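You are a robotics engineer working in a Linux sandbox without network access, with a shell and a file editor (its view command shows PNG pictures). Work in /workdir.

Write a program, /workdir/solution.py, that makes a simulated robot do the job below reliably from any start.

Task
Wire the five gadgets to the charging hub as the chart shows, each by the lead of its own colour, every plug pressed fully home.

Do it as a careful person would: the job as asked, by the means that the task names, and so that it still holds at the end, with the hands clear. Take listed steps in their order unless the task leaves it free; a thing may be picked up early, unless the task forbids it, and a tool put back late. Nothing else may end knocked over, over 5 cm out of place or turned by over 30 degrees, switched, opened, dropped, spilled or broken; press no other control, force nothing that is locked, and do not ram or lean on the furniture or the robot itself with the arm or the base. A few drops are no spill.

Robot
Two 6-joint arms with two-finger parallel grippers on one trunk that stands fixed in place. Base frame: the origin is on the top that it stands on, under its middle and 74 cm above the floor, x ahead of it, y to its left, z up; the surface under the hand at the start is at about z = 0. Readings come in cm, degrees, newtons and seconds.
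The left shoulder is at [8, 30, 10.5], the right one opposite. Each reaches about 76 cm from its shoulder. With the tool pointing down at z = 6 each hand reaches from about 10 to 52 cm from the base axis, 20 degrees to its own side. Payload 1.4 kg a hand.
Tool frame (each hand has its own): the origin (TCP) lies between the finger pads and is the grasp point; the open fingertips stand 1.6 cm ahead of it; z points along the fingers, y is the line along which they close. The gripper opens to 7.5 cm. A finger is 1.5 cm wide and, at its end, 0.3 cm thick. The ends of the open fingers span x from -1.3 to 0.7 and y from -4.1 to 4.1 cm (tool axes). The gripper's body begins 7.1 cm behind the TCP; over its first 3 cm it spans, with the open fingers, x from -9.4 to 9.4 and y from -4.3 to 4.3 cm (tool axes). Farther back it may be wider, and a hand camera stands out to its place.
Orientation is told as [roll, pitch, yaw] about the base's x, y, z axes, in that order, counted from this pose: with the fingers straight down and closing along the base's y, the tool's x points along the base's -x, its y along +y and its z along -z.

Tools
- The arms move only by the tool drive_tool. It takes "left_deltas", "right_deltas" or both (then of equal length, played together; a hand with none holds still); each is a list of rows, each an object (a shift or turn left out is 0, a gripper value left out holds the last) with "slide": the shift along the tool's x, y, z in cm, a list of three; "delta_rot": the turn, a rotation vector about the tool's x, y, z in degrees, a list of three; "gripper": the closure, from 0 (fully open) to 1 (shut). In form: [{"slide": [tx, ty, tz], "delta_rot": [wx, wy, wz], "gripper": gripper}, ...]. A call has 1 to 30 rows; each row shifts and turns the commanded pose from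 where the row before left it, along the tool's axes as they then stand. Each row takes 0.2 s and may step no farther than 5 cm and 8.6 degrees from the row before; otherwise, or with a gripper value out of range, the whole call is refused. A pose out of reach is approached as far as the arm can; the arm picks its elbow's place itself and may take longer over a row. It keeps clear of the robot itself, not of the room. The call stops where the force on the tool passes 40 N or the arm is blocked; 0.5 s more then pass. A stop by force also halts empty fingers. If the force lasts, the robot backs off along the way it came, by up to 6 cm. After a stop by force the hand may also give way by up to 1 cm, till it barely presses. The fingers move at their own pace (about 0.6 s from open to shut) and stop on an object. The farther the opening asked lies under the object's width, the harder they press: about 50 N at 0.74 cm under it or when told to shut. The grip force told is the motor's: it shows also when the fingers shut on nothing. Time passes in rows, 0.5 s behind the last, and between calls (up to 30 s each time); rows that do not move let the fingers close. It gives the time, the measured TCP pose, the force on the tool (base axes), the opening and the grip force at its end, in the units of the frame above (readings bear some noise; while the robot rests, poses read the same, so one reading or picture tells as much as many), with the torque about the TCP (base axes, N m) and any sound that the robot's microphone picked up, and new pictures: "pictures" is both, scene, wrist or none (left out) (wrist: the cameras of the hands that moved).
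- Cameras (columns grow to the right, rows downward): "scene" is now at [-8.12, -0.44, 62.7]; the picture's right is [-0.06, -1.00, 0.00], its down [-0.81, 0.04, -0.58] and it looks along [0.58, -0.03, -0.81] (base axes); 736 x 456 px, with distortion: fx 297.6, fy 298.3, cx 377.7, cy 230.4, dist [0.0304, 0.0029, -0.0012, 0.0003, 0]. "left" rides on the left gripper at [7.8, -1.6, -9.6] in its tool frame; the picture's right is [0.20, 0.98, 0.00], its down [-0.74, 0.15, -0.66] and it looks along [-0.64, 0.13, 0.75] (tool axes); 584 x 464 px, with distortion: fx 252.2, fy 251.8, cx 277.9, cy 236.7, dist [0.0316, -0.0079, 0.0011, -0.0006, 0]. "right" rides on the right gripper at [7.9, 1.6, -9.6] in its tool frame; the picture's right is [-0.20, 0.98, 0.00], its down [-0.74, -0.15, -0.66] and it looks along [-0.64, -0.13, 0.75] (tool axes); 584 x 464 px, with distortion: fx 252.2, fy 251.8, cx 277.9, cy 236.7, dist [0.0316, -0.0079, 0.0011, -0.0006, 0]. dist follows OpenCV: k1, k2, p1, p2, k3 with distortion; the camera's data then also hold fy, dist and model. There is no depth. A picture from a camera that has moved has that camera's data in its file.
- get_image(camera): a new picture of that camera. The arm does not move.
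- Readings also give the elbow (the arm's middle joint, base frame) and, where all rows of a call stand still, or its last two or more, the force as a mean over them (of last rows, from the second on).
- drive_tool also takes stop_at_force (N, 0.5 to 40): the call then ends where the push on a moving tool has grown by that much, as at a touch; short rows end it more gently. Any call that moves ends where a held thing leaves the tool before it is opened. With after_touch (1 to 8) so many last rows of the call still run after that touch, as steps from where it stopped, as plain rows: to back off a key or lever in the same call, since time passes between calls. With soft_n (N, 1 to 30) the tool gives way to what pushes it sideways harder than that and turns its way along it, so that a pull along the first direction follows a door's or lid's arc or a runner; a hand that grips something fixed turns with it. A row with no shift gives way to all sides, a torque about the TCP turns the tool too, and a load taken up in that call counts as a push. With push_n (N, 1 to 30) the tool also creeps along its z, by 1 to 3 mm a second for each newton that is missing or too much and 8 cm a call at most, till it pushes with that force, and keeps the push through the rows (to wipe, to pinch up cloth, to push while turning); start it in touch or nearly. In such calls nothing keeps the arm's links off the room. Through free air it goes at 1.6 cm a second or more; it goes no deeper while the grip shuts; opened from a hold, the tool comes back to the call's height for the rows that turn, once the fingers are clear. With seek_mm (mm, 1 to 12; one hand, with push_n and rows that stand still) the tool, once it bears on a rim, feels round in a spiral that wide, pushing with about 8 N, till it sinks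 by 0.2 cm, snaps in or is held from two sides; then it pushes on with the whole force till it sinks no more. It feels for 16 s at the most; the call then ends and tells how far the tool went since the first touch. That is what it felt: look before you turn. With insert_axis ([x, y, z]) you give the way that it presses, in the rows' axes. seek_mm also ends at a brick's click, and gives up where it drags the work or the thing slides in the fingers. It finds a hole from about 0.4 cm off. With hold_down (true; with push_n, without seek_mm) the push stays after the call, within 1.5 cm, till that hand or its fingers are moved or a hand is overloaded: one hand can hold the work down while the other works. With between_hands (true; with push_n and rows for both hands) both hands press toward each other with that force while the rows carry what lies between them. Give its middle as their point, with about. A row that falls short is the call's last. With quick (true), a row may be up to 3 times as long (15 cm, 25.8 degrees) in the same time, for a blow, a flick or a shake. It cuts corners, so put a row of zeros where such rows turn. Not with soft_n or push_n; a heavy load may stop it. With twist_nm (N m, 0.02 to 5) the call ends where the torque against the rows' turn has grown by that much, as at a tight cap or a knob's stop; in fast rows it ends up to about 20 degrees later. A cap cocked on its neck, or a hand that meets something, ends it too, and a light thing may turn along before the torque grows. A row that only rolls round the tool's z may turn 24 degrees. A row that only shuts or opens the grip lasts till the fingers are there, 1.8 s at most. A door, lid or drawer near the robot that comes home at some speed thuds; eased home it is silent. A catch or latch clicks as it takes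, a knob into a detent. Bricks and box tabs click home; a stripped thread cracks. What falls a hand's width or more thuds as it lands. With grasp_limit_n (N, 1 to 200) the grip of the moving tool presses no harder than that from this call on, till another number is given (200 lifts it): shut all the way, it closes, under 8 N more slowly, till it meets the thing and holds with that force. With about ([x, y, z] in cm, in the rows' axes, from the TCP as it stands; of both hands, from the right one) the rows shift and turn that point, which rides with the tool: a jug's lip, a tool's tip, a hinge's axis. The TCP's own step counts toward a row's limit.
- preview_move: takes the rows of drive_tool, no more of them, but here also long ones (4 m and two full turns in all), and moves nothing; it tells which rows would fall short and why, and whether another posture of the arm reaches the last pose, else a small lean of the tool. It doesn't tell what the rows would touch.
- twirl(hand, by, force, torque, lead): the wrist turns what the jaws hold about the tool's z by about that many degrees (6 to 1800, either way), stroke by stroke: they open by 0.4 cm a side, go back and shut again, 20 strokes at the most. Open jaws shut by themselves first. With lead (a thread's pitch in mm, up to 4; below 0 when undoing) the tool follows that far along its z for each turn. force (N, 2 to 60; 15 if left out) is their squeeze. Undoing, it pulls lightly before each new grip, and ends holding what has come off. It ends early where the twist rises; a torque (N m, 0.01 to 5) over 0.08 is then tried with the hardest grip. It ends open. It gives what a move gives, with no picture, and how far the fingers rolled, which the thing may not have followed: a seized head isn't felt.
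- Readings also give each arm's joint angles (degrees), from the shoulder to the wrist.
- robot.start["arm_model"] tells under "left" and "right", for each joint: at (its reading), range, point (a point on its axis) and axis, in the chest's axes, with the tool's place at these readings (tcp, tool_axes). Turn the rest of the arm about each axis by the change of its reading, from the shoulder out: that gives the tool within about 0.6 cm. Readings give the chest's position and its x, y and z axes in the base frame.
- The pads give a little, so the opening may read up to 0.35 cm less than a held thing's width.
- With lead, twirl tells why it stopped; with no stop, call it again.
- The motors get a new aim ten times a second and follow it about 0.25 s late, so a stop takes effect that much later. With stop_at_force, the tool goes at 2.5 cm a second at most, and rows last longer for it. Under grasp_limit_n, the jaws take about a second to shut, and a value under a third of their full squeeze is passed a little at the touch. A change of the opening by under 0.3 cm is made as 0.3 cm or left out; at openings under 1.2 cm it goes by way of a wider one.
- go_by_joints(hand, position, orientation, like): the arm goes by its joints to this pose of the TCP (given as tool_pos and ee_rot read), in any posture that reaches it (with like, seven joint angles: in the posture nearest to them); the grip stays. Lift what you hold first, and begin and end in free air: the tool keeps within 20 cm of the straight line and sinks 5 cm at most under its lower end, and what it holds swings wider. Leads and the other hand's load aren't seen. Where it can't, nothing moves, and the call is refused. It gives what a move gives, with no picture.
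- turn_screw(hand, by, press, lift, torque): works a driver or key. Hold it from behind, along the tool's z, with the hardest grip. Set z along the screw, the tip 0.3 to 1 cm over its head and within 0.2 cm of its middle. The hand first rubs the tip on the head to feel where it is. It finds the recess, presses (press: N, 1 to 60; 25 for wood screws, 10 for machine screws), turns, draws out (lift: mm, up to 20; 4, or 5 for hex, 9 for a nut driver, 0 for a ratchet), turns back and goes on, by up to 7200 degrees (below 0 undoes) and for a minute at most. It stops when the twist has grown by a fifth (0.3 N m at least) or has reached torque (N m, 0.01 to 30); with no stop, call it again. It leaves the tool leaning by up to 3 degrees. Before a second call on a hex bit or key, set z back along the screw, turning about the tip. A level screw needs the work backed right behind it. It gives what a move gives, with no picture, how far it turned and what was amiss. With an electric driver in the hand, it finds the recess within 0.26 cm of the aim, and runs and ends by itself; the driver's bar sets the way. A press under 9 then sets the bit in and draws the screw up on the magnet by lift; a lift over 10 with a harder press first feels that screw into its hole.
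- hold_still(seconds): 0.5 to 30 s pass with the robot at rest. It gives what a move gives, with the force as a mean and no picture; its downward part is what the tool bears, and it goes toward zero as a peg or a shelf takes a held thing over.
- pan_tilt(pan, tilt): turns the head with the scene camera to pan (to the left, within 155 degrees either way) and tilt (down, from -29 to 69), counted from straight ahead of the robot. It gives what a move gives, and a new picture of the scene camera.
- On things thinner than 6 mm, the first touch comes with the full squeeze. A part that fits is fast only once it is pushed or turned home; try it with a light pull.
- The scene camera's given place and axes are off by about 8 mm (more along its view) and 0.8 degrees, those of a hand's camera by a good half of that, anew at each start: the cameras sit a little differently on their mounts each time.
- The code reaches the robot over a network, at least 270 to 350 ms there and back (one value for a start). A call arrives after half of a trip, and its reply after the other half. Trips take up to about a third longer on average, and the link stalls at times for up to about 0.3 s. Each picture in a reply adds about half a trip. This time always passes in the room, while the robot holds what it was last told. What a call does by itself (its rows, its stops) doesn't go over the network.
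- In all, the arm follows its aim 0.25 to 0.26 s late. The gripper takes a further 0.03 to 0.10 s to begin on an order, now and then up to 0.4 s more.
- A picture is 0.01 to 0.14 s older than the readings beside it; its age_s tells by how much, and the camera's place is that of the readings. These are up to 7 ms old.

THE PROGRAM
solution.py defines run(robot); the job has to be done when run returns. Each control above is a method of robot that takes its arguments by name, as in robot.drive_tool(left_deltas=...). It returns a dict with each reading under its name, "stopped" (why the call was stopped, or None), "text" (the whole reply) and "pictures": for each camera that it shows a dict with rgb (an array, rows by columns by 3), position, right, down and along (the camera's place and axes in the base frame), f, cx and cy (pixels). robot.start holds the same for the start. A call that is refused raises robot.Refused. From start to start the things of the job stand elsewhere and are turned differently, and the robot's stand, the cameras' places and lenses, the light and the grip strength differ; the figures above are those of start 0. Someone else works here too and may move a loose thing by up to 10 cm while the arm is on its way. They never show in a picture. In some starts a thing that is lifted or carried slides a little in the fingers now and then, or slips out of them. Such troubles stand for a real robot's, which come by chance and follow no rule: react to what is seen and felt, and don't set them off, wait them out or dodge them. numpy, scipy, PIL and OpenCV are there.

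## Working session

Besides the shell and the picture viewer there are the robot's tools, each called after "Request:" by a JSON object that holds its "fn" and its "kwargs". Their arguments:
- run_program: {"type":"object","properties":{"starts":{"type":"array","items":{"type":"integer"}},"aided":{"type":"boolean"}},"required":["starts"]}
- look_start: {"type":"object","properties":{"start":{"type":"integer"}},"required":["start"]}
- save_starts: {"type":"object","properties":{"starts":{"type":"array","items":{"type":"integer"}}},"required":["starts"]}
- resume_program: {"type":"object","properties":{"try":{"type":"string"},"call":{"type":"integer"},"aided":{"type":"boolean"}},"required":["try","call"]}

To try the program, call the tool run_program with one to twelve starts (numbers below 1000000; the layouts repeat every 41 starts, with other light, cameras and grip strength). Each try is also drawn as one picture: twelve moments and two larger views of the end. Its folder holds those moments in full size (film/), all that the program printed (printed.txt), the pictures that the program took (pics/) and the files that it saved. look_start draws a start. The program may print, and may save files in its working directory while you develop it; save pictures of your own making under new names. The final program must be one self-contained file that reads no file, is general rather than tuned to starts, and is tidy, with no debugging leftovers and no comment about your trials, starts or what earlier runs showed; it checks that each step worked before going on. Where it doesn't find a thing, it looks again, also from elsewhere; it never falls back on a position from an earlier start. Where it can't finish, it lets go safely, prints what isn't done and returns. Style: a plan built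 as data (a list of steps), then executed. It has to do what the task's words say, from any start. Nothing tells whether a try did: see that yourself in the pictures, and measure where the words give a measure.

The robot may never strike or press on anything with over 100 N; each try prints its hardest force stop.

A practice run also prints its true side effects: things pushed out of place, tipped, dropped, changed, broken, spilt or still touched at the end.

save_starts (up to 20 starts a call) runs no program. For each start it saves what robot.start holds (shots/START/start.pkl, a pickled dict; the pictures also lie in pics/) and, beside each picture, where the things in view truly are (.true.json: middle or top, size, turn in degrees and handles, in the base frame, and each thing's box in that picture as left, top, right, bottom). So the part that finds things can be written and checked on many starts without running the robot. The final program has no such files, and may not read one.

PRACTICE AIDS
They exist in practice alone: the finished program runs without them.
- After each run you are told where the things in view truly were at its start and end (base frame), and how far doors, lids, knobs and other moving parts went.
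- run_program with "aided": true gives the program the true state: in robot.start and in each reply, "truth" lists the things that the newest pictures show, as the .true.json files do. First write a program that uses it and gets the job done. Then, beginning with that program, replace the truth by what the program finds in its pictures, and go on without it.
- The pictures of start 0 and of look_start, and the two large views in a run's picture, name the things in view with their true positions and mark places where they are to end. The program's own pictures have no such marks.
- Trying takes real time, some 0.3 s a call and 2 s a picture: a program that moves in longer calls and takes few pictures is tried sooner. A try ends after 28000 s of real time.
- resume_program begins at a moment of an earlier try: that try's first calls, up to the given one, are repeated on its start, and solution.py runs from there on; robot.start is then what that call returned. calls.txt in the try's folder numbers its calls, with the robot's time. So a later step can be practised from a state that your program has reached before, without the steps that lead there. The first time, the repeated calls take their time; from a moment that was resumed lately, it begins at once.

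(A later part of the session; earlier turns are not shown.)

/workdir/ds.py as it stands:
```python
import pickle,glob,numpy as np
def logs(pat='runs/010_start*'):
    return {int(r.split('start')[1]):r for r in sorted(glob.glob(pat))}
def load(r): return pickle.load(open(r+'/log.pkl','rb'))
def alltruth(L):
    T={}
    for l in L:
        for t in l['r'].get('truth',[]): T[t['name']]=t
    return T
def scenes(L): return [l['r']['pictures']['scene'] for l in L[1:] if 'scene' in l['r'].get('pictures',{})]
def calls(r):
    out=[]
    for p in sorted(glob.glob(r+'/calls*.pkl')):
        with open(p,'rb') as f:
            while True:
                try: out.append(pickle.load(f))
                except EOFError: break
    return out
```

Request:
{"fn": "run_program", "kwargs": {"starts": [262953,217553,314174,410721,349679,58911,63034,622417,842305,377573,697907,719067]}}

```text
start 262953: the program ran to its end; ended at 1422 s after 534 calls; force stops 0; side effects: none; picture: runs/061_start262953/film.png
truly, at the start (base frame, cm): red lead middle [26.8, 24.7, 0.2]; red wide plug middle [22.6, 36.5, 0.5], turned 29.0 degrees; red small plug middle [26.4, 38.6, 0.6], turned 29.0 degrees; blue lead middle [31.3, 13.3, 0.2]; blue wide plug middle [31.4, 23.4, 0.5], turned -13.0 degrees; blue small plug middle [35.7, 22.3, 0.5], turned -13.0 degrees; white lead middle [29.0, -11.1, 0.2]; white wide plug middle [25.3, -1.7, 0.5], turned 9.0 degrees; white small plug middle [29.7, -1.1, 0.5], turned 9.0 degrees; yellow lead middle [21.2, -26.4, 0.2]; yellow wide plug middle [15.5, -13.5, 0.5], turned 15.0 degrees; yellow small plug middle [19.7, -12.4, 0.6], turned 15.0 degrees; green lead middle [33.4, -27.2, 0.3]; green wide plug middle [30.0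, -12.6, 0.6], turned 4.0 degrees; green small plug middle [34.4, -12.2, 0.5], turned 5.0 degrees; pocket radio middle [46.2, 33.4, 4.3], turned -86.0 degrees
truly, at the end (base frame, cm): red lead middle [34.6, 18.5, 2.6]; red wide plug middle [42.0, 4.5, 2.8], turned -91.0 degrees; red small plug middle [44.2, 33.2, 2.8], turned -89.0 degrees; blue lead middle [33.1, 15.1, 1.6]; blue wide plug middle [42.0, 11.7, 2.8], turned -91.0 degrees; blue small plug middle [41.5, 20.7, 2.8], turned -89.0 degrees; white lead middle [33.3, -8.1, 1.6]; white wide plug middle [42.0, -2.7, 2.9], turned -90.0 degrees; white small plug middle [43.5, -12.0, 2.8], turned -91.0 degrees; yellow lead middle [31.1, -8.0, 1.4]; yellow wide plug middle [42.0, 8.1, 2.8], turned -90.0 degrees; yellow small plug middle [42.0, -24.1, 2.8], turned -90.0 degrees; green lead middle [30.4, -17.9, 1.0]; green wide plug middle [42.0, 0.9, 2.8], turned -89.0 degrees; green small plug middle [41.2, -35.8, 2.8], turned -92.0 degrees
Could not plug the white lead into the wifi router: the white plug does not go into the wifi router.
Could not plug the red lead into the pocket radio: the left arm stopped: stopped in row 7 (left hand): the held thing left the tool; the commanded pose is now the measured one.
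All five gadgets are wired to the hub.

start 217553: the program ran to its end; ended at 1247 s after 475 calls; force stops 0; side effects: none; picture: runs/061_start217553/film.png
truly, at the start (base frame, cm): red lead middle [24.4, 23.4, 0.2]; red wide plug middle [19.4, 35.4, 0.5], turned 24.0 degrees; red small plug middle [23.4, 37.2, 0.6], turned 24.0 degrees; blue lead middle [32.0, 17.8, 0.3]; blue wide plug middle [28.5, 25.9, 0.5], turned 10.0 degrees; blue small plug middle [32.8, 26.5, 0.5], turned 10.0 degrees; white lead middle [27.5, -12.7, 0.2]; white wide plug middle [28.4, -2.7, 0.5], turned -15.0 degrees; white small plug middle [32.6, -4.0, 0.5], turned -15.0 degrees; yellow lead middle [29.6, -35.3, 0.3]; yellow wide plug middle [27.0, -21.4, 0.5], turned 2.0 degrees; yellow small plug middle [31.4, -21.3, 0.6], turned 2.0 degrees; green lead middle [32.1, -26.2, 0.3]; green wide plug middle [31.8, -11.3, 0.5], turned -4.0 degrees; green small plug middle [36.2, -11.7, 0.5], turned -4.0 degrees; pocket radio middle [42.8, 24.5, 4.3], turned -78.0 degrees
truly, at the end (base frame, cm): red lead middle [33.4, 17.9, 2.1]; red wide plug middle [42.0, 4.5, 2.8], turned -90.0 degrees; red small plug middle [44.2, 30.2, 2.8], turned -89.0 degrees; blue lead middle [34.8, 14.7, 1.6]; blue wide plug middle [42.0, 11.7, 2.8], turned -90.0 degrees; blue small plug middle [41.5, 20.4, 2.8], turned -89.0 degrees; white lead middle [33.3, -8.0, 1.5]; white wide plug middle [42.0, -2.7, 2.8], turned -89.0 degrees; white small plug middle [43.5, -12.8, 2.8], turned -91.0 degrees; yellow lead middle [31.3, -9.0, 1.1]; yellow wide plug middle [42.0, 8.1, 2.8], turned -89.0 degrees; yellow small plug middle [42.0, -23.8, 2.8], turned -90.0 degrees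; green lead middle [30.3, -15.6, 1.1]; green wide plug middle [42.0, 0.8, 2.8], turned -88.0 degrees; green small plug middle [41.1, -34.9, 2.8], turned -97.0 degrees
All five gadgets are wired to the hub.

start 314174: the program ran to its end; ended at 1147 s after 415 calls; force stops 0; side effects: none; picture: runs/061_start314174/film.png
truly, at the start (base frame, cm): red lead middle [21.3, 26.1, 0.2]; blue lead middle [33.1, 26.2, 0.2]; blue wide plug middle [35.7, 36.0, 0.5], turned -27.0 degrees; blue small plug middle [39.5, 33.9, 0.5], turned -27.0 degrees; white lead middle [15.8, -0.6, 0.2]; white wide plug middle [19.1, 8.9, 0.5], turned -31.0 degrees; white small plug middle [22.8, 6.5, 0.5], turned -31.0 degrees; yellow lead middle [29.5, -19.4, 0.2]; yellow wide plug middle [32.6, -9.0, 0.5], turned 22.0 degrees; yellow small plug middle [36.7, -7.3, 0.6], turned 22.0 degrees; green lead middle [46.3, -25.4, 3.7]; green wide plug middle [35.4, -16.9, 0.5], turned 32.0 degrees; green small plug middle [39.1, -14.7, 0.5], turned 32.0 degrees; pocket radio middle [46.6, 33.2, 4.3], turned -94.0 degrees; battery pack middle [47.1, 21.4, 6.9], turned -91.0 degrees; emergency lantern middle [45.8, -24.7, 7.5], turned -97.0 degrees
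truly, at the end (base frame, cm): red lead middle [33.8, 19.0, 2.7]; red wide plug middle [42.0, 4.5, 2.8], turned -90.0 degrees; red small plug middle [44.2, 33.1, 2.8], turned -90.0 degrees; blue lead middle [33.2, 16.3, 1.5]; blue wide plug middle [42.0, 11.7, 2.8], turned -91.0 degrees; blue small plug middle [41.5, 21.3, 2.8], turned -88.0 degrees; white lead middle [33.3, -8.5, 1.8]; white wide plug middle [42.0, -2.7, 2.9], turned -90.0 degrees; white small plug middle [43.5, -12.9, 2.8], turned -90.0 degrees; yellow lead middle [32.0, -6.6, 1.2]; yellow wide plug middle [42.0, 8.1, 2.8], turned -89.0 degrees; yellow small plug middle [42.0, -24.7, 2.8], turned -90.0 degrees; green lead middle [30.4, -17.7, 1.2]; green wide plug middle [42.0, 0.8, 2.8], turned -88.0 degrees; green small plug middle [41.2, -35.2, 2.8], turned -93.0 degrees
Could not plug the green lead into the mosquito trap: a cord lies over or against the green plug.
All five gadgets are wired to the hub.

start 410721: the program ran to its end; ended at 1156 s after 435 calls; force stops 0; side effects: none; picture: runs/061_start410721/film.png
truly, at the start (base frame, cm): red lead middle [19.0, 6.6, 0.2]; red wide plug middle [9.2, 16.0, 0.5], turned 37.0 degrees; red small plug middle [12.7, 18.7, 0.6], turned 37.0 degrees; blue lead middle [29.6, 2.9, 0.2]; blue wide plug middle [27.5, 12.8, 0.5], turned -1.0 degrees; blue small plug middle [31.9, 12.6, 0.5], turned -1.0 degrees; white lead middle [23.0, -19.1, 0.2]; white wide plug middle [16.9, -11.2, 0.5], turned 27.0 degrees; white small plug middle [20.7, -9.3, 0.5], turned 23.0 degrees; yellow lead middle [16.0, -43.8, 0.3]; yellow wide plug middle [19.0, -29.5, 0.5], turned -23.0 degrees; yellow small plug middle [23.7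, -32.5, 0.6], turned -18.0 degrees; green lead middle [25.2, -27.8, 0.3]; green wide plug middle [29.0, -13.2, 0.5], turned -24.0 degrees; green small plug middle [33.1, -15.0, 0.5], turned -22.0 degrees; wifi router middle [42.8, -19.8, 7.3], turned -91.0 degrees
truly, at the end (base frame, cm): red lead middle [34.2, 8.7, 1.9]; red wide plug middle [42.0, -5.5, 2.8], turned -90.0 degrees; red small plug middle [44.2, 22.1, 2.8], turned -90.0 degrees; blue lead middle [33.2, 5.5, 1.7]; blue wide plug middle [42.0, 1.7, 2.8], turned -91.0 degrees; blue small plug middle [41.5, 10.6, 2.8], turned -89.0 degrees; white lead middle [33.3, -18.2, 1.7]; white wide plug middle [42.0, -12.7, 2.9], turned -90.0 degrees; white small plug middle [43.5, -22.4, 2.8], turned -90.0 degrees; yellow lead middle [30.7, -17.0, 1.1]; yellow wide plug middle [42.0, -1.9, 2.8], turned -90.0 degrees; yellow small plug middle [42.0, -32.4, 2.8], turned -91.0 degrees; green lead middle [30.1, -26.9, 1.0]; green wide plug middle [42.0, -9.2, 2.8], turned -87.0 degrees; green small plug middle [41.2, -44.8, 2.8], turned -92.0 degrees
All five gadgets are wired to the hub.

start 349679: the program ran to its end; ended at 987 s after 380 calls; force stops 0; side effects: none; picture: runs/061_start349679/film.png
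truly, at the start (base frame, cm): red lead middle [23.1, 30.3, 0.2]; blue lead middle [31.4, 17.0, 0.2]; blue wide plug middle [27.9, 25.0, 0.5], turned 1.0 degrees; blue small plug middle [32.3, 24.9, 0.5], turned 1.0 degrees; white lead middle [39.3, 3.0, 0.2]; white wide plug middle [33.7, 11.3, 0.5], turned 24.0 degrees; white small plug middle [37.8, 13.0, 0.5], turned 24.0 degrees; yellow lead middle [27.9, -30.2, 0.2]; yellow wide plug middle [20.4, -18.3, 0.5], turned 23.0 degrees; yellow small plug middle [24.5, -16.6, 0.6], turned 23.0 degrees; green lead middle [23.6, -24.2, 0.5]; green wide plug middle [29.9, -10.8, 0.5], turned -35.0 degrees; green small plug middle [33.4, -13.4, 0.5], turned -35.0 degrees; pocket radio middle [43.3, 34.7, 4.3], turned -80.0 degrees; emergency lantern middle [47.3, -22.0, 7.5], turned -91.0 degrees; battery pack middle [46.5, 21.7, 6.9], turned -80.0 degrees
truly, at the end (base frame, cm): red lead middle [35.9, 17.2, 2.0]; red wide plug middle [42.0, 4.5, 2.9], turned -90.0 degrees; red small plug middle [44.2, 34.7, 2.8], turned -89.0 degrees; blue lead middle [36.2, 13.8, 1.7]; blue wide plug middle [42.0, 11.7, 2.8], turned -90.0 degrees; blue small plug middle [41.4, 21.8, 2.8], turned -87.0 degrees; white lead middle [33.3, -7.8, 1.4]; white wide plug middle [42.0, -2.7, 2.8], turned -89.0 degrees; white small plug middle [43.5, -12.2, 2.8], turned -90.0 degrees; yellow lead middle [30.5, -7.2, 1.2]; yellow wide plug middle [42.0, 8.1, 2.8], turned -89.0 degrees; yellow small plug middle [42.0, -22.0, 2.8], turned -90.0 degrees; green lead middle [33.5, -16.5, 1.5]; green wide plug middle [42.0, 0.9, 2.8], turned -89.0 degrees; green small plug middle [40.9, -34.3, 2.8], turned -91.0 degrees
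Could not plug the green lead into the mosquito trap: a cord lies over or against the green plug.
Could not plug the blue lead into port 1: a cord lies over or against the blue plug.
All five gadgets are wired to the hub.

start 58911: the program ran to its end; ended at 1097 s after 419 calls; force stops 0; side effects: none; picture: runs/061_start58911/film.png
truly, at the start (base frame, cm): red lead middle [17.4, 14.5, 0.2]; red wide plug middle [15.2, 27.9, 0.5], turned 0.0 degrees; red small plug middle [19.6, 27.9, 0.6], turned 0.0 degrees; blue lead middle [29.3, 14.8, 0.2]; blue wide plug middle [28.0, 24.8, 0.5], turned -5.0 degrees; blue small plug middle [32.4, 24.3, 0.5], turned -5.0 degrees; white lead middle [27.8, -12.4, 0.2]; white wide plug middle [27.5, -2.4, 0.5], turned -8.0 degrees; white small plug middle [31.8, -3.2, 0.5], turned -8.0 degrees; yellow lead middle [14.9, -41.3, 0.2]; yellow wide plug middle [18.2, -27.6, 0.5], turned -22.0 degrees; yellow small plug middle [22.3, -29.3, 0.6], turned -22.0 degrees; green lead middle [28.4, -31.0, 0.2]; green wide plug middle [30.6, -16.1, 0.5], turned -17.0 degrees; green small plug middle [34.8, -17.5, 0.5], turned -17.0 degrees; wifi router middle [42.9, -20.4, 7.3], turned -98.0 degrees
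truly, at the end (base frame, cm): red lead middle [33.9, 9.9, 2.3]; red wide plug middle [42.0, -5.5, 2.9], turned -91.0 degrees; red small plug middle [44.1, 24.2, 2.7], turned -90.0 degrees; blue lead middle [38.8, 1.1, 1.5]; blue wide plug middle [42.0, 1.7, 2.9], turned -90.0 degrees; blue small plug middle [41.5, 10.1, 2.8], turned -89.0 degrees; white lead middle [33.2, -17.8, 1.6]; white wide plug middle [42.0, -12.7, 2.9], turned -89.0 degrees; white small plug middle [43.5, -22.1, 2.8], turned -90.0 degrees; yellow lead middle [30.6, -17.7, 1.2]; yellow wide plug middle [42.0, -1.9, 2.7], turned -89.0 degrees; yellow small plug middle [41.9, -32.7, 2.8], turned -90.0 degrees; green lead middle [30.6, -27.6, 1.0]; green wide plug middle [42.0, -9.1, 2.8], turned -89.0 degrees; green small plug middle [41.2, -45.9, 2.8], turned -91.0 degrees
All five gadgets are wired to the hub.

start 63034: the program ran to its end; ended at 1083 s after 428 calls; force stops 0; side effects: none; picture: runs/061_start63034/film.png
truly, at the start (base frame, cm): red lead middle [32.4, 20.4, 0.2]; red wide plug middle [29.7, 33.7, 0.5], turned 2.0 degrees; red small plug middle [34.1, 33.9, 0.6], turned 2.0 degrees; blue lead middle [29.8, 4.1, 0.3]; blue wide plug middle [27.1, 13.9, 0.5], turned 3.0 degrees; blue small plug middle [31.5, 13.9, 0.5], turned 2.0 degrees; white lead middle [23.1, -15.9, 0.2]; white wide plug middle [22.8, -5.8, 0.5], turned -11.0 degrees; white small plug middle [27.1, -6.7, 0.5], turned -11.0 degrees; yellow lead middle [17.6, -32.9, 0.2]; yellow wide plug middle [14.1, -19.2, 0.5], turned 5.0 degrees; yellow small plug middle [18.5, -18.8, 0.6], turned 5.0 degrees; green lead middle [36.7, -32.7, 0.2]; green wide plug middle [33.2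, -19.2, 0.5], turned 25.0 degrees; green small plug middle [37.2, -17.4, 0.5], turned 25.0 degrees; pocket radio middle [44.2, 23.4, 4.3], turned -96.0 degrees
truly, at the end (base frame, cm): red lead middle [34.7, 7.8, 2.7]; red wide plug middle [42.0, -5.4, 2.8], turned -92.0 degrees; red small plug middle [44.1, 22.9, 2.8], turned -89.0 degrees; blue lead middle [33.1, 5.6, 1.6]; blue wide plug middle [42.0, 1.7, 2.8], turned -90.0 degrees; blue small plug middle [41.5, 10.3, 2.8], turned -88.0 degrees; white lead middle [33.3, -18.0, 1.6]; white wide plug middle [42.0, -12.7, 2.9], turned -90.0 degrees; white small plug middle [43.5, -22.3, 2.8], turned -90.0 degrees; yellow lead middle [30.6, -17.3, 1.8]; yellow wide plug middle [42.0, -1.9, 2.8], turned -90.0 degrees; yellow small plug middle [41.9, -32.5, 2.8], turned -90.0 degrees; green lead middle [30.0, -25.3, 1.0]; green wide plug middle [42.0, -9.1, 2.8], turned -89.0 degrees; green small plug middle [41.2, -43.2, 2.8], turned -91.0 degrees
Could not plug the green lead into the mosquito trap: the right arm stopped: it fell short.
Could not plug the blue lead into the battery pack: the left arm stopped: stopped in row 11 (left hand): the held thing left the tool; the commanded pose is now the measured one.
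All five gadgets are wired to the hub.

start 622417: the program ran to its end; ended at 2062 s after 795 calls; force stops 0; side effects: none; picture: runs/061_start622417/film.png
truly, at the start (base frame, cm): red lead middle [27.4, 52.7, 0.5]; red wide plug middle [33.3, 64.7, 0.5], turned -36.0 degrees; red small plug middle [36.9, 62.1, 0.6], turned -36.0 degrees; blue lead middle [29.0, 46.3, 0.2]; blue small plug middle [36.5, 52.8, 0.5], turned -37.0 degrees; white lead middle [26.0, 13.4, 0.2]; white wide plug middle [24.2, 23.1, 0.5], turned 4.0 degrees; white small plug middle [28.6, 23.2, 0.5], turned 4.0 degrees; yellow lead middle [13.2, -5.8, 0.2]; yellow wide plug middle [15.3, 8.1, 0.5], turned -18.0 degrees; yellow small plug middle [19.5, 6.7, 0.6], turned -18.0 degrees; green lead middle [26.3, -3.5, 0.2]; green wide plug middle [29.4, 11.2, 0.5], turned -20.0 degrees; green small plug middle [33.5, 9.5, 0.5], turned -20.0 degrees; battery pack middle [46.2, 41.0, 6.9], turned -83.0 degrees; towel middle [36.1, -39.3, 1.3], its own corners [[26.4, -27.3, 0.9], [22.1, -47.6, 0.9], [48.7, -50.3, 0.5], [46.6, -27.3, 0.4]], 46% lying open
truly, at the end (base frame, cm): red lead middle [35.0, 38.8, 1.5]; red wide plug middle [42.0, 24.5, 2.9], turned -90.0 degrees; red small plug middle [44.2, 52.5, 2.8], turned -90.0 degrees; blue lead middle [33.7, 35.1, 1.7]; blue wide plug middle [42.0, 31.7, 2.8], turned -91.0 degrees; blue small plug middle [40.8, 41.7, 2.7], turned -87.0 degrees; white lead middle [33.4, 12.3, 1.3]; white wide plug middle [42.0, 17.3, 2.8], turned -90.0 degrees; white small plug middle [43.5, 8.2, 2.8], turned -91.0 degrees; yellow lead middle [30.8, 12.7, 1.1]; yellow wide plug middle [42.0, 28.1, 2.8], turned -90.0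 degrees; yellow small plug middle [42.0, -2.7, 2.8], turned -90.0 degrees; green lead middle [31.0, 1.7, 1.3]; green wide plug middle [42.0, 20.9, 2.8], turned -89.0 degrees; green small plug middle [41.1, -15.5, 2.7], turned -93.0 degrees
Could not plug the red lead into the pocket radio: the left arm stopped: stopped in row 3 (left hand): the arm was blocked; the commanded pose is now the measured one.
Could not plug the blue lead into the battery pack: the left arm stopped: stopped in row 19 (left hand): the arm was blocked; the commanded pose is now the measured one.
Could not plug the blue lead into the battery pack: the left arm stopped: stopped in row 8 (left hand): the arm was blocked; the commanded pose is now the measured one.
Could not plug the blue lead into the battery pack: the left arm stopped: stopped in row 5 (left hand): the arm was blocked; the commanded pose is now the measured one.
Could not plug the blue lead into the battery pack: the left arm stopped: stopped in row 14 (left hand): the arm was blocked; the commanded pose is now the measured one.
Could not plug the blue lead into port 1: the fingers have not closed on the blue cord alone.
Could not plug the blue lead into port 1: the left arm stopped: stopped in row 2 (left hand): the held thing left the tool; the commanded pose is now the measured one.
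Could not plug the blue lead into the battery pack: a cord lies over or against the blue plug.
Could not plug the blue lead into port 1: the fingers have not closed on the blue plug alone.
Could not plug the yellow lead into the emergency lantern: no hand can get at the yellow plug for the gadget.
Could not plug the yellow lead into the emergency lantern: no hand can get at the yellow plug for the gadget.
Could not plug the yellow lead into the emergency lantern: no hand can get at the yellow plug for the gadget.
Could not plug the yellow lead into the emergency lantern: no hand can get at the yellow plug for the gadget.
Could not plug the yellow lead into port 2: a cord lies over or against the yellow plug.
Could not plug the yellow lead into port 2: the fingers have not closed on the yellow plug alone.
Could not plug the yellow lead into port 2: the yellow plug lies otherwise than it seemed.
All five gadgets are wired to the hub.

start 842305: the program ran to its end; ended at 1104 s after 436 calls; force stops 0; side effects: none; picture: runs/061_start842305/film.png
truly, at the start (base frame, cm): red lead middle [9.7, 54.9, 0.2]; red wide plug middle [12.1, 68.3, 0.5], turned -19.0 degrees; red small plug middle [16.3, 66.8, 0.6], turned -19.0 degrees; blue lead middle [35.6, 73.6, 0.2]; blue wide plug middle [39.0, 83.1, 0.5], turned -32.0 degrees; blue small plug middle [42.7, 80.6, 0.5], turned -32.0 degrees; white lead middle [27.5, 40.5, 0.2]; white wide plug middle [27.8, 50.6, 0.5], turned -14.0 degrees; white small plug middle [32.1, 49.4, 0.5], turned -14.0 degrees; yellow lead middle [19.4, 14.4, 0.2]; yellow wide plug middle [13.7, 27.2, 0.5], turned 15.0 degrees; yellow small plug middle [18.0, 28.4, 0.6], turned 15.0 degrees; green lead middle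 [36.4, 10.0, 0.2]; green wide plug middle [36.3, 22.6, 0.5], turned 29.0 degrees; green small plug middle [40.2, 24.6, 0.5], turned 29.0 degrees; wifi router middle [47.6, 27.3, 7.3], turned -91.0 degrees
truly, at the end (base frame, cm): red lead middle [38.5, 54.6, 2.7]; red wide plug middle [42.0, 44.5, 2.9], turned -90.0 degrees; red small plug middle [44.2, 70.0, 2.8], turned -90.0 degrees; blue lead middle [33.3, 55.3, 1.6]; blue wide plug middle [42.0, 51.8, 2.8], turned -91.0 degrees; blue small plug middle [41.5, 60.7, 2.8], turned -88.0 degrees; white lead middle [33.3, 31.5, 1.5]; white wide plug middle [41.9, 37.3, 2.9], turned -90.0 degrees; white small plug middle [43.5, 27.3, 2.8], turned -90.0 degrees; yellow lead middle [30.9, 32.2, 1.3]; yellow wide plug middle [42.0, 48.1, 2.8], turned -90.0 degrees; yellow small plug middle [41.9, 16.5, 2.9], turned -90.0 degrees; green lead middle [30.6, 24.4, 1.0]; green wide plug middle [42.0, 40.9, 2.8], turned -89.0 degrees; green small plug middle [41.2, 5.2, 2.8], turned -90.0 degrees
Could not plug the white lead into port 5: a cord lies over or against the white plug.
All five gadgets are wired to the hub.

start 377573: the program ran to its end; ended at 1387 s after 529 calls; force stops 0; side effects: none; picture: runs/061_start377573/film.png
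truly, at the start (base frame, cm): red lead middle [14.2, 17.8, 0.2]; red wide plug middle [18.5, 30.7, 0.5], turned -28.0 degrees; red small plug middle [22.4, 28.7, 0.6], turned -28.0 degrees; blue lead middle [24.7, 17.3, 0.2]; blue wide plug middle [29.2, 26.3, 0.5], turned -40.0 degrees; blue small plug middle [32.5, 23.4, 0.5], turned -40.0 degrees; white lead middle [25.0, -9.9, 1.3]; white wide plug middle [24.3, -4.6, 0.5], turned 24.0 degrees; white small plug middle [28.4, -3.0, 0.5], turned 23.0 degrees; yellow lead middle [29.6, -27.9, 0.4]; yellow wide plug middle [22.7, -16.2, 0.5], turned 13.0 degrees; yellow small plug middle [26.8, -13.6, 0.6], turned 24.0 degrees; green lead middle [30.7, -25.7, 0.3]; green wide plug middle [32.5, -10.1, 0.5], turned -10.0 degrees; green small plug middle [36.7, -12.9, 0.5], turned -6.0 degrees; pocket radio middle [41.3, 30.8, 4.3], turned -86.0 degrees
truly, at the end (base frame, cm): red lead middle [34.4, 14.4, 2.5]; red wide plug middle [42.0, 4.5, 2.8], turned -90.0 degrees; red small plug middle [44.0, 30.7, 2.8], turned -89.0 degrees; blue lead middle [33.2, 15.1, 1.5]; blue wide plug middle [42.0, 11.7, 2.8], turned -91.0 degrees; blue small plug middle [41.4, 20.3, 2.8], turned -82.0 degrees; white lead middle [35.1, -5.0, 2.2]; white wide plug middle [42.0, -2.7, 2.8], turned -90.0 degrees; white small plug middle [43.5, -12.2, 2.8], turned -92.0 degrees; yellow lead middle [30.9, -7.9, 1.4]; yellow wide plug middle [42.0, 8.1, 2.9], turned -89.0 degrees; yellow small plug middle [42.0, -24.0, 2.8], turned -90.0 degrees; green lead middle [31.0, -17.5, 0.9]; green wide plug middle [42.0, 0.9, 2.8], turned -90.0 degrees; green small plug middle [41.2, -36.1, 2.8], turned -90.0 degrees
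Could not plug the yellow lead into the emergency lantern: no hand can get at the yellow plug for the gadget.
Could not plug the yellow lead into the emergency lantern: no hand can get at the yellow plug for the gadget.
Could not plug the yellow lead into the emergency lantern: no hand can get at the yellow plug for the gadget.
Could not plug the yellow lead into the emergency lantern: no hand can get at the yellow plug for the gadget.
Could not plug the yellow lead into port 2: the yellow plug lies otherwise than it seemed.
Could not plug the yellow lead into port 2: a cord lies over or against the yellow plug.
Could not plug the yellow lead into port 2: the fingers have not closed on the yellow plug alone.
Could not plug the yellow lead into port 2: the yellow plug lies otherwise than it seemed.
Could not plug the yellow lead into the emergency lantern: no hand can get at the yellow plug for the gadget.
Could not plug the yellow lead into the emergency lantern: no hand can get at the yellow plug for the gadget.
Could not plug the yellow lead into the emergency lantern: no hand can get at the yellow plug for the gadget.
Could not plug the yellow lead into the emergency lantern: no hand can get at the yellow plug for the gadget.
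Could not plug the yellow lead into port 2: a cord lies over or against the yellow plug.
Could not plug the yellow lead into port 2: the yellow plug lies otherwise than it seemed.
Could not plug the yellow lead into port 2: the fingers have not closed on the yellow plug alone.
Could not plug the yellow lead into port 2: a cord lies over or against the yellow plug.
Could not plug the yellow lead into the emergency lantern: the yellow plug lies otherwise than it seemed.
Could not plug the yellow lead into the emergency lantern: the fingers have not closed on the yellow plug alone.
All five gadgets are wired to the hub.

start 697907: the program ran to its end; ended at 1300 s after 500 calls; force stops 0; side effects: none; picture: runs/061_start697907/film.png
truly, at the start (base frame, cm): red lead middle [9.6, 55.4, 0.2]; red wide plug middle [10.0, 68.9, 0.5], turned -11.0 degrees; red small plug middle [14.3, 68.1, 0.6], turned -11.0 degrees; blue lead middle [34.3, 62.6, 0.2]; blue wide plug middle [27.7, 70.2, 0.5], turned 28.0 degrees; blue small plug middle [31.6, 72.2, 0.5], turned 28.0 degrees; white lead middle [19.9, 28.9, 0.2]; white small plug middle [27.7, 35.2, 0.5], turned -38.0 degrees; yellow lead middle [26.7, 8.0, 0.2]; yellow wide plug middle [20.5, 20.6, 0.5], turned 17.0 degrees; yellow small plug middle [24.7, 21.9, 0.6], turned 17.0 degrees; green lead middle [34.5, 5.9, 0.2]; green wide plug middle [32.6, 20.8, 0.5], turned -1.0 degrees; green small plug middle [37.0, 20.6, 0.5], turned -1.0 degrees; wifi router middle [37.0, 38.3, 7.3], turned -84.0 degrees; emergency lantern middle [44.1, 17.5, 7.5], turned -98.0 degrees
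truly, at the end (base frame, cm): red lead middle [35.1, 56.4, 1.9]; red wide plug middle [42.0, 44.5, 2.8], turned -90.0 degrees; red small plug middle [44.2, 73.2, 2.8], turned -89.0 degrees; blue lead middle [34.9, 52.9, 1.8]; blue wide plug middle [42.0, 51.7, 2.8], turned -91.0 degrees; blue small plug middle [41.5, 60.8, 2.8], turned -88.0 degrees; white lead middle [33.3, 32.0, 1.5]; white wide plug middle [42.0, 37.3, 2.8], turned -90.0 degrees; white small plug middle [43.5, 28.3, 2.8], turned -90.0 degrees; yellow lead middle [30.6, 32.5, 1.4]; yellow wide plug middle [42.0, 48.1, 2.9], turned -90.0 degrees; yellow small plug middle [41.9, 17.4, 2.9], turned -90.0 degrees; green lead middle [30.8, 22.7, 1.0]; green wide plug middle [42.0, 40.9, 2.8], turned -89.0 degrees; green small plug middle [41.2, 4.0, 2.8], turned -91.0 degrees
Could not plug the blue lead into the battery pack: the blue plug does not go into the battery pack.
All five gadgets are wired to the hub.

start 719067: the program ran to its end; ended at 3474 s after 1380 calls; force stops 1, the hardest at 42 N; side effects: none; picture: runs/061_start719067/film.png
truly, at the start (base frame, cm): red lead middle [29.7, 34.3, 0.2]; red wide plug middle [28.4, 44.7, 0.5], turned 37.0 degrees; red small plug middle [31.9, 47.4, 0.6], turned 37.0 degrees; blue lead middle [33.8, 14.8, 0.2]; blue wide plug middle [29.1, 23.7, 0.5], turned 15.0 degrees; blue small plug middle [33.4, 24.7, 0.5], turned 15.0 degrees; white lead middle [33.1, -3.1, 0.2]; white wide plug middle [28.6, 5.8, 0.5], turned 17.0 degrees; white small plug middle [32.9, 7.0, 0.5], turned 17.0 degrees; yellow lead middle [16.8, -36.3, 0.2]; yellow wide plug middle [22.7, -23.5, 0.5], turned -34.0 degrees; yellow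 small plug middle [26.4, -26.0, 0.6], turned -34.0 degrees; green lead middle [30.9, -33.4, 0.2]; green wide plug middle [32.3, -18.4, 0.5], turned -14.0 degrees; green small plug middle [36.5, -19.6, 0.5], turned -14.0 degrees; emergency lantern middle [45.7, -23.9, 7.5], turned -94.0 degrees
truly, at the end (base frame, cm): red lead middle [33.6, 20.8, 1.3]; red wide plug middle [41.9, 8.2, 2.7], turned -95.0 degrees; red small plug middle [44.0, 33.8, 2.8], turned -89.0 degrees; blue lead middle [34.3, 16.9, 1.4]; blue wide plug middle [41.4, 14.6, 1.0], turned -67.0 degrees; blue small plug middle [41.5, 24.0, 2.8], turned -89.0 degrees; white lead middle [34.5, -6.0, 1.7]; white wide plug middle [42.0, 0.9, 2.8], turned -90.0 degrees; white small plug middle [43.5, -11.9, 2.8], turned -90.0 degrees; yellow lead middle [31.5, -6.3, 1.2]; yellow wide plug middle [42.0, 11.7, 2.8], turned -89.0 degrees; yellow small plug middle [41.9, -22.2, 2.8], turned -91.0 degrees; green lead middle [30.6, -13.2, 0.9]; green wide plug middle [42.0, 4.5, 2.8], turned -88.0 degrees; green small plug middle [41.2, -32.4, 2.8], turned -93.0 degrees
Could not stand the gadgets against the rail: the wifi router is no longer where it was.
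Could not stand the gadgets against the rail: the gadgets do not stand against the rail.
Could not plug the blue lead into port 1: the blue plug does not go into the hub.
Could not plug the blue lead into port 1: the blue plug does not go into the hub.
Could not plug the blue lead into port 1: the blue plug does not go into the hub.
Could not plug the blue lead into port 1: the blue plug does not go into the hub.
Could not plug the white lead into the wifi router: no hand can get at the white plug for the gadget.
Could not plug the white lead into the wifi router: no hand can get at the white plug for the gadget.
Could not plug the white lead into the wifi router: no hand can get at the white plug for the gadget.
Could not plug the white lead into the wifi router: no hand can get at the white plug for the gadget.
Could not plug the white lead into port 5: the white plug does not go into the hub.
Could not plug the white lead into port 5: a cord lies over or against the white plug.
Could not plug the white lead into port 5: a cord lies over or against the white plug.
Could not plug the white lead into the wifi router: no hand can get at the white plug for the gadget.
Could not plug the white lead into the wifi router: no hand can get at the white plug for the gadget.
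Could not plug the white lead into the wifi router: no hand can get at the white plug for the gadget.
Could not plug the white lead into the wifi router: the white plug does not lie as it should.
Could not plug the red lead into the pocket radio: a cord lies over or against the red plug.
Could not plug the white lead into the wifi router: a cord lies over or against the white plug.
Could not plug the white lead into the wifi router: no hand can get at the white plug for the gadget.
Could not plug the blue lead into port 1: the blue plug does not go into the hub.
Could not plug the blue lead into port 1: the blue plug does not go into the hub.
Could not plug the blue lead into port 1: the blue plug does not go into the hub.
Could not plug the blue lead into port 1: the blue plug does not go into the hub.
Could not plug the blue lead into port 1: a cord lies over or against the blue plug.
Could not plug the blue lead into port 1: the blue plug does not go into the hub.
Not done: plug the blue lead into port 1
```

View /workdir/runs/061_start719067/film.png

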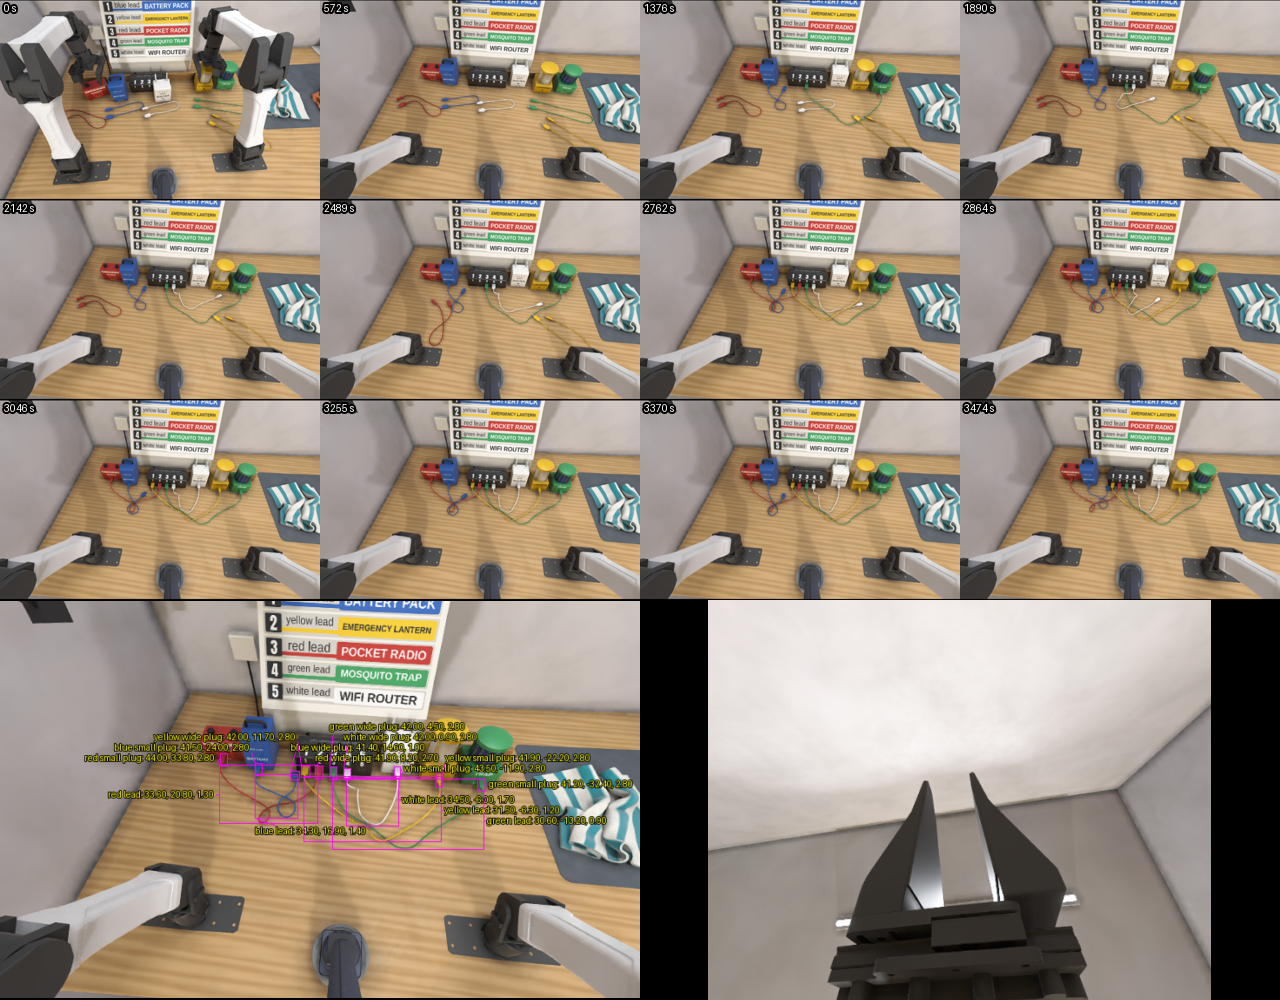

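```bash
cd /workdir && ls runs/061_start719067/ && ls runs/061_start719067/pics | head -60 && head -70 runs/061_start719067/calls.txt | cut -c1-160; ls runs | awk -F_start '{ if ($2 % 41 == 9) print $0}'
```

```text
calls.txt
film
film.png
pics
printed.txt
solution.py
000_left.json
000_left.png
000_right.json
000_right.png
000_scene.json
000_scene.png
009_scene.json
009_scene.png
010_scene.json
010_scene.png
011_scene.json
011_scene.png
012_scene.json
012_scene.png
013_scene.json
013_scene.png
014_scene.json
014_scene.png
016_left.json
016_left.png
017_left.json
017_left.png
019_left.json
019_left.png
020_left.json
020_left.png
021_left.json
021_left.png
023_left.json
023_left.png
024_left.json
024_left.png
025_left.json
025_left.png
027_left.json
027_left.png
028_left.json
028_left.png
030_left.json
030_left.png
037_right.json
037_right.png
038_right.json
038_right.png
039_right.json
039_right.png
041_right.json
041_right.png
042_right.json
042_right.png
043_right.json
043_right.png
045_right.json
045_right.png
046_right.json
046_right.png
047_right.json
047_right.png
049_right.json
049_right.png
1 2.1 s drive_tool
2 3.2 s go_by_joints
3 6.3 s drive_tool
4 8.7 s drive_tool
5 9.7 s go_by_joints
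6 12.8 s drive_tool
7 14.2 s pan_tilt
8 16.4 s pan_tilt
9 18.5 s pan_tilt
10 23.5 s pan_tilt
11 25.3 s pan_tilt
12 27.1 s pan_tilt
13 30.2 s drive_tool
14 32.1 s drive_tool
15 34.1 s drive_tool
16 36.3 s drive_tool
17 38.2 s drive_tool
18 40.1 s drive_tool
19 42.2 s drive_tool
20 44.2 s drive_tool
21 46.5 s drive_tool
22 48.8 s drive_tool
23 51.7 s drive_tool
24 54.7 s drive_tool
25 56.1 s drive_tool
26 57.2 s go_by_joints
27 60.2 s drive_tool
28 63.2 s drive_tool
29 65.8 s drive_tool
30 68.0 s drive_tool
31 70.0 s drive_tool
32 71.8 s drive_tool
33 73.7 s drive_tool
34 75.9 s drive_tool
35 78.0 s drive_tool
36 80.3 s drive_tool
37 82.6 s drive_tool
38 85.4 s drive_tool
39 88.3 s drive_tool
40 91.4 s drive_tool
41 92.6 s go_by_joints
42 95.6 s drive_tool
43 108.3 s pan_tilt
44 116.2 s pan_tilt
45 126.0 s drive_tool
46 130.5 s drive_tool
47 132.4 s drive_tool
48 133.5 s drive_tool
49 135.3 s drive_tool
50 137.2 s drive_tool
51 138.8 s drive_tool
52 140.2 s drive_tool
53 141.2 s drive_tool
54 143.9 s drive_tool
55 146.2 s drive_tool
56 147.5 s drive_tool
57 148.8 s drive_tool
58 150.7 s drive_tool
59 151.8 s drive_tool
60 153.1 s drive_tool
61 157.6 s drive_tool
62 159.3 s drive_tool
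63 161.6 s drive_tool
64 165.9 s drive_tool
65 167.7 s drive_tool
66 169.8 s drive_tool
67 170.8 s go_by_joints
68 173.7 s drive_tool
69 175.1 s pan_tilt
70 184.4 s drive_tool
010_start50
026_start173
054_start378
061_start719067
```

```bash
cd /workdir && grep -n "^def \|^class \|^    def " solution.py | sed -n 1,140p | awk '{printf "%s  ", $0} END {print ""}' | cut -c1-6000; cat fake.py | head -60; cat t_hub.py | head -60
```

```text
21:class Trouble(Exception):  37:def rx(angle):  42:def ry(angle):  47:def rz(angle):  52:def turn(vector):  56:def turn_vector(matrix):  60:def wrap(angle):  64:def along(heading):  68:def bearing(vector):  72:def distance(a, b):  77:def aim(heading, tilt):  82:def tilt_of(axes):  86:def arm_base(hand):  90:def arm_links(hand, q):  104:def forward(hand, q):  109:def inverse(hand, position, axes):  128:def read_joints(reply, hand):  133:def read_pose(reply, hand):  138:class ArmModel:  144:    def __init__(self, hand, start):  151:    def base(self):  155:    def tool(self, q):  160:    def links(self, q):  165:    def camera_in_tool(self):  168:    def camera(self, q):  173:    def joints(self, position, axes):  182:    def lead_for_force(self, q, force, point):  189:class HeadModel:  194:    def __init__(self):  197:    def camera(self, picture):  204:class View:  207:    def __init__(self, picture, pose=None, wood=None):  218:    def project(self, points):  230:    def local_rays(self, pixels):  235:    def on_level(self, pixels, height):  240:    def sample(self, points, image=None, outside=0):  246:    def shows(self, points, border=0):  251:def plane_grid(origin, across, down, across_steps, down_steps):  255:def matched_rays(views):  290:def epipolar_miss(ray_a, ray_b, baseline):  297:def crossing_points(place_a, ray_a, place_b, ray_b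):  304:def find_table(points):  319:def calibrate(shots):  330:    def model_poses(values):  336:    def pose_slopes(values):  344:    def sight_lines(values):  350:    def misses(lines):  388:def block(x0, x1, width, z0, z1):  392:def drum(radius, z0, z1):  396:def top_of(solid):  401:class Face:  410:class Body:  423:    def face(self):  429:class PlugShape:  476:def placed(points, pose):  480:def ramp(value, low, high):  484:def tint_share(relative, tint):  495:def shares_against(relative):  507:def full_red(rgb, redness):  514:def table_colour(views):  525:def colour_shares(view, centre, radius):  547:def evidence(shares, colour):  554:def colourless_patches(shares):  560:def covered(view, solids, grow=0):  571:class Outline:  576:    def __init__(self, view, values):  581:    def total(self, solid):  589:def best_fit(score, start, steps, rounds=120):  596:def fit_outlines(parts, pose, steps):  601:def area(view, solid):  605:def is_squarish(body):  610:def find_body(view, values, body, x_range, y_range):  630:def plug_solids(shape):  638:def plug_kernel(cell):  648:class Sighting:  655:    def middle(self):  658:    def toward(self, heading):  665:def lead_behind(view, cord, middle, heading):  673:def fit_plug(view, shares, colour, shape, hidden, middle, heading):  699:def find_plugs(view, shares, colour, shape, hidden, x_range, y_range, cell, count):  725:def find_wall(view, shares, hub):  733:def read_chart(view, shares, hub):  760:def body_hull(body, pose):  764:def rail_x(hub):  768:def rail_solid(hub, spare=0.0):  772:def find_gadget(view, shares, colour, hub):  774:    def beyond(height, x, y):  797:def stencil(text):  808:def face_steps(face, more_across=0.0, more_down=0.0):  817:def face_ink(face):  828:def face_match(view, hidden, face, pose, across, down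):  846:def peak(values):  853:def face_shift(looks, face, pose, across, down):  862:def locate(view, hidden, body, pose):  864:    def fits(values):  869:    def score(values):  878:def find_face(view, hidden, body, pose):  880:    def at_depth(depth):  890:def find_held(view, shares, colour, shape, pose):  897:    def solid(shift, margin=0.0):  905:    def score(shift):  930:class Room:  938:    def gaps(balls, boxes):  947:    def clearance(self, arm, q, opening):  962:def box_round(body, pose, grow=0.0):  966:def backed_off(pose, by):  972:def joint_line(start, goal, step=3.0):  977:class Arm:  980:    def __init__(self, station, hand):  992:    def q(self):  996:    def pose(self):  1000:    def opening(self):  1004:    def squeezes(self):  1008:    def middle_lead(self):  1011:    def solids(self, q, opening):  1020:    def row(self, start, goal):  1026:    def rows_through(self, commands, step):  1039:    def drive(self, commands, step=4.5, opening=None, still=0, look=False, **options):  1057:    def shut(self, opening=0.0):  1063:    def open(self, opening):  1066:    def look(self):  1074:    def follow(self, path, push=None, **options):  1091:    def exerted(self, direction, point):  1096:    def straight(self, goal, start=None, step=1.0):  1106:    def move(self, position, axes=None, **options):  1112:    def settle(self, position, axes, within=0.08, **options):  1119:    def is_clear(self, path, room, margin, opening=None):  1123:    def route(self, start, goal, room, opening):  1140:    def level_route(self, start, goal, room, opening, rises):  1155:    def reaches(self, poses, room, margin, opening):  1159:    def travel(self, goal, room, opening=None, **options):  1169:    def let_go(self, room):  1184:    def fold(self):  1193:    def way_home(self, room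):  1201:    def park(self, room):  1214:class Station:  1215:    def __init__(self, robot):  1235:    def call(self, name, **arguments):  1245:    def all_home(self):  1249:    def other(self, arm):  
"dry run: perfect kinematic robot, head pictures from a logged start"
import sys,pickle,numpy as np,prog,time
from prog import *
from ds import *
class Fake:
    class Refused(Exception): pass
    def __init__(s,L):
        s.start=L[0]['r']; s.S=scenes(L); s.r=dict(s.start); s.pose={h:read_pose(s.r,h) for h in SIDE}; s.q={h:read_joints(s.r,h) for h in SIDE}; s.t=0
    def pan_tilt(s,pan,tilt): s.t+=1; return dict(s.r,text='',stopped=None,pictures={'scene':s.S[0] if tilt<40 else s.S[-1]},t=s.t)
    def drive_tool(s,pictures='none',**k):
        for h in SIDE:
            for row in k.get(h+'_deltas',[]):
                p,R=s.pose[h]; sl=np.array(row.get('slide',[0,0,0.])); dr=row.get('delta_rot',[0,0,0.]); assert np.linalg.norm(sl)<5 and np.linalg.norm(dr)<8.6,row
                s.pose[h]=p,R=p+R@sl,R@turn(dr); s.t+=.2
                s.q[h]=least_squares(lambda q:np.r_[forward(h,q)[0]-p,turn_vector(forward(h,q)[1].T@R),(q-s.q[h])*.003],s.q[h],max_nfev=8).x
                if 'gripper' in row: s.r[h+'_width']=7.5*(1-row['gripper'])
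            q=s.q[h]; g=SIDE[h]; s.r[h+'_joint angles']=[-g*q[0],q[1],0,q[2],q[3],90-g*q[4],-g*q[5]]
        s.t+=.9
        return dict(s.r,text='',stopped=None,pictures={h:s.start['pictures'][h] for h in SIDE} if pictures!='none' else {},t=round(s.t,1))
if __name__=='__main__':
    for st in map(int,sys.argv[1:]):
        t=time.process_time(); f=Fake(load(logs()[st])); run(Recorder(f)); print(st,f.t,time.process_time()-t,f.q)
from dbg import *
import prog,time
prog.note=lambda *a:None
for r in sorted(glob.glob('runs/02[01]_start*')):
    C=calls(r); p=next(c[2]['pictures']['scene'] for c in C[1:] if c[0]=='pan_tilt')
    view=View(p); sh=colour_shares(view, view.on_level(view.lens[:2, 2], 0)[0], 30)
    hub=find_body(view, evidence(sh, "dark"), HUB, (35, 60), (-25, 65))
    t=time.time(); s,fit=face_shift([(view,np.zeros(view.rgb.shape[:2],bool))],HUB_TOP,hub,8,9)
    l=[x for x in open(r+'/log.txt') if x.startswith('hub')]
    print(r[5:],hub,hub+s,round(float(fit),2),'|',l[0].strip() if l else '', round(time.time()-t,1))
```

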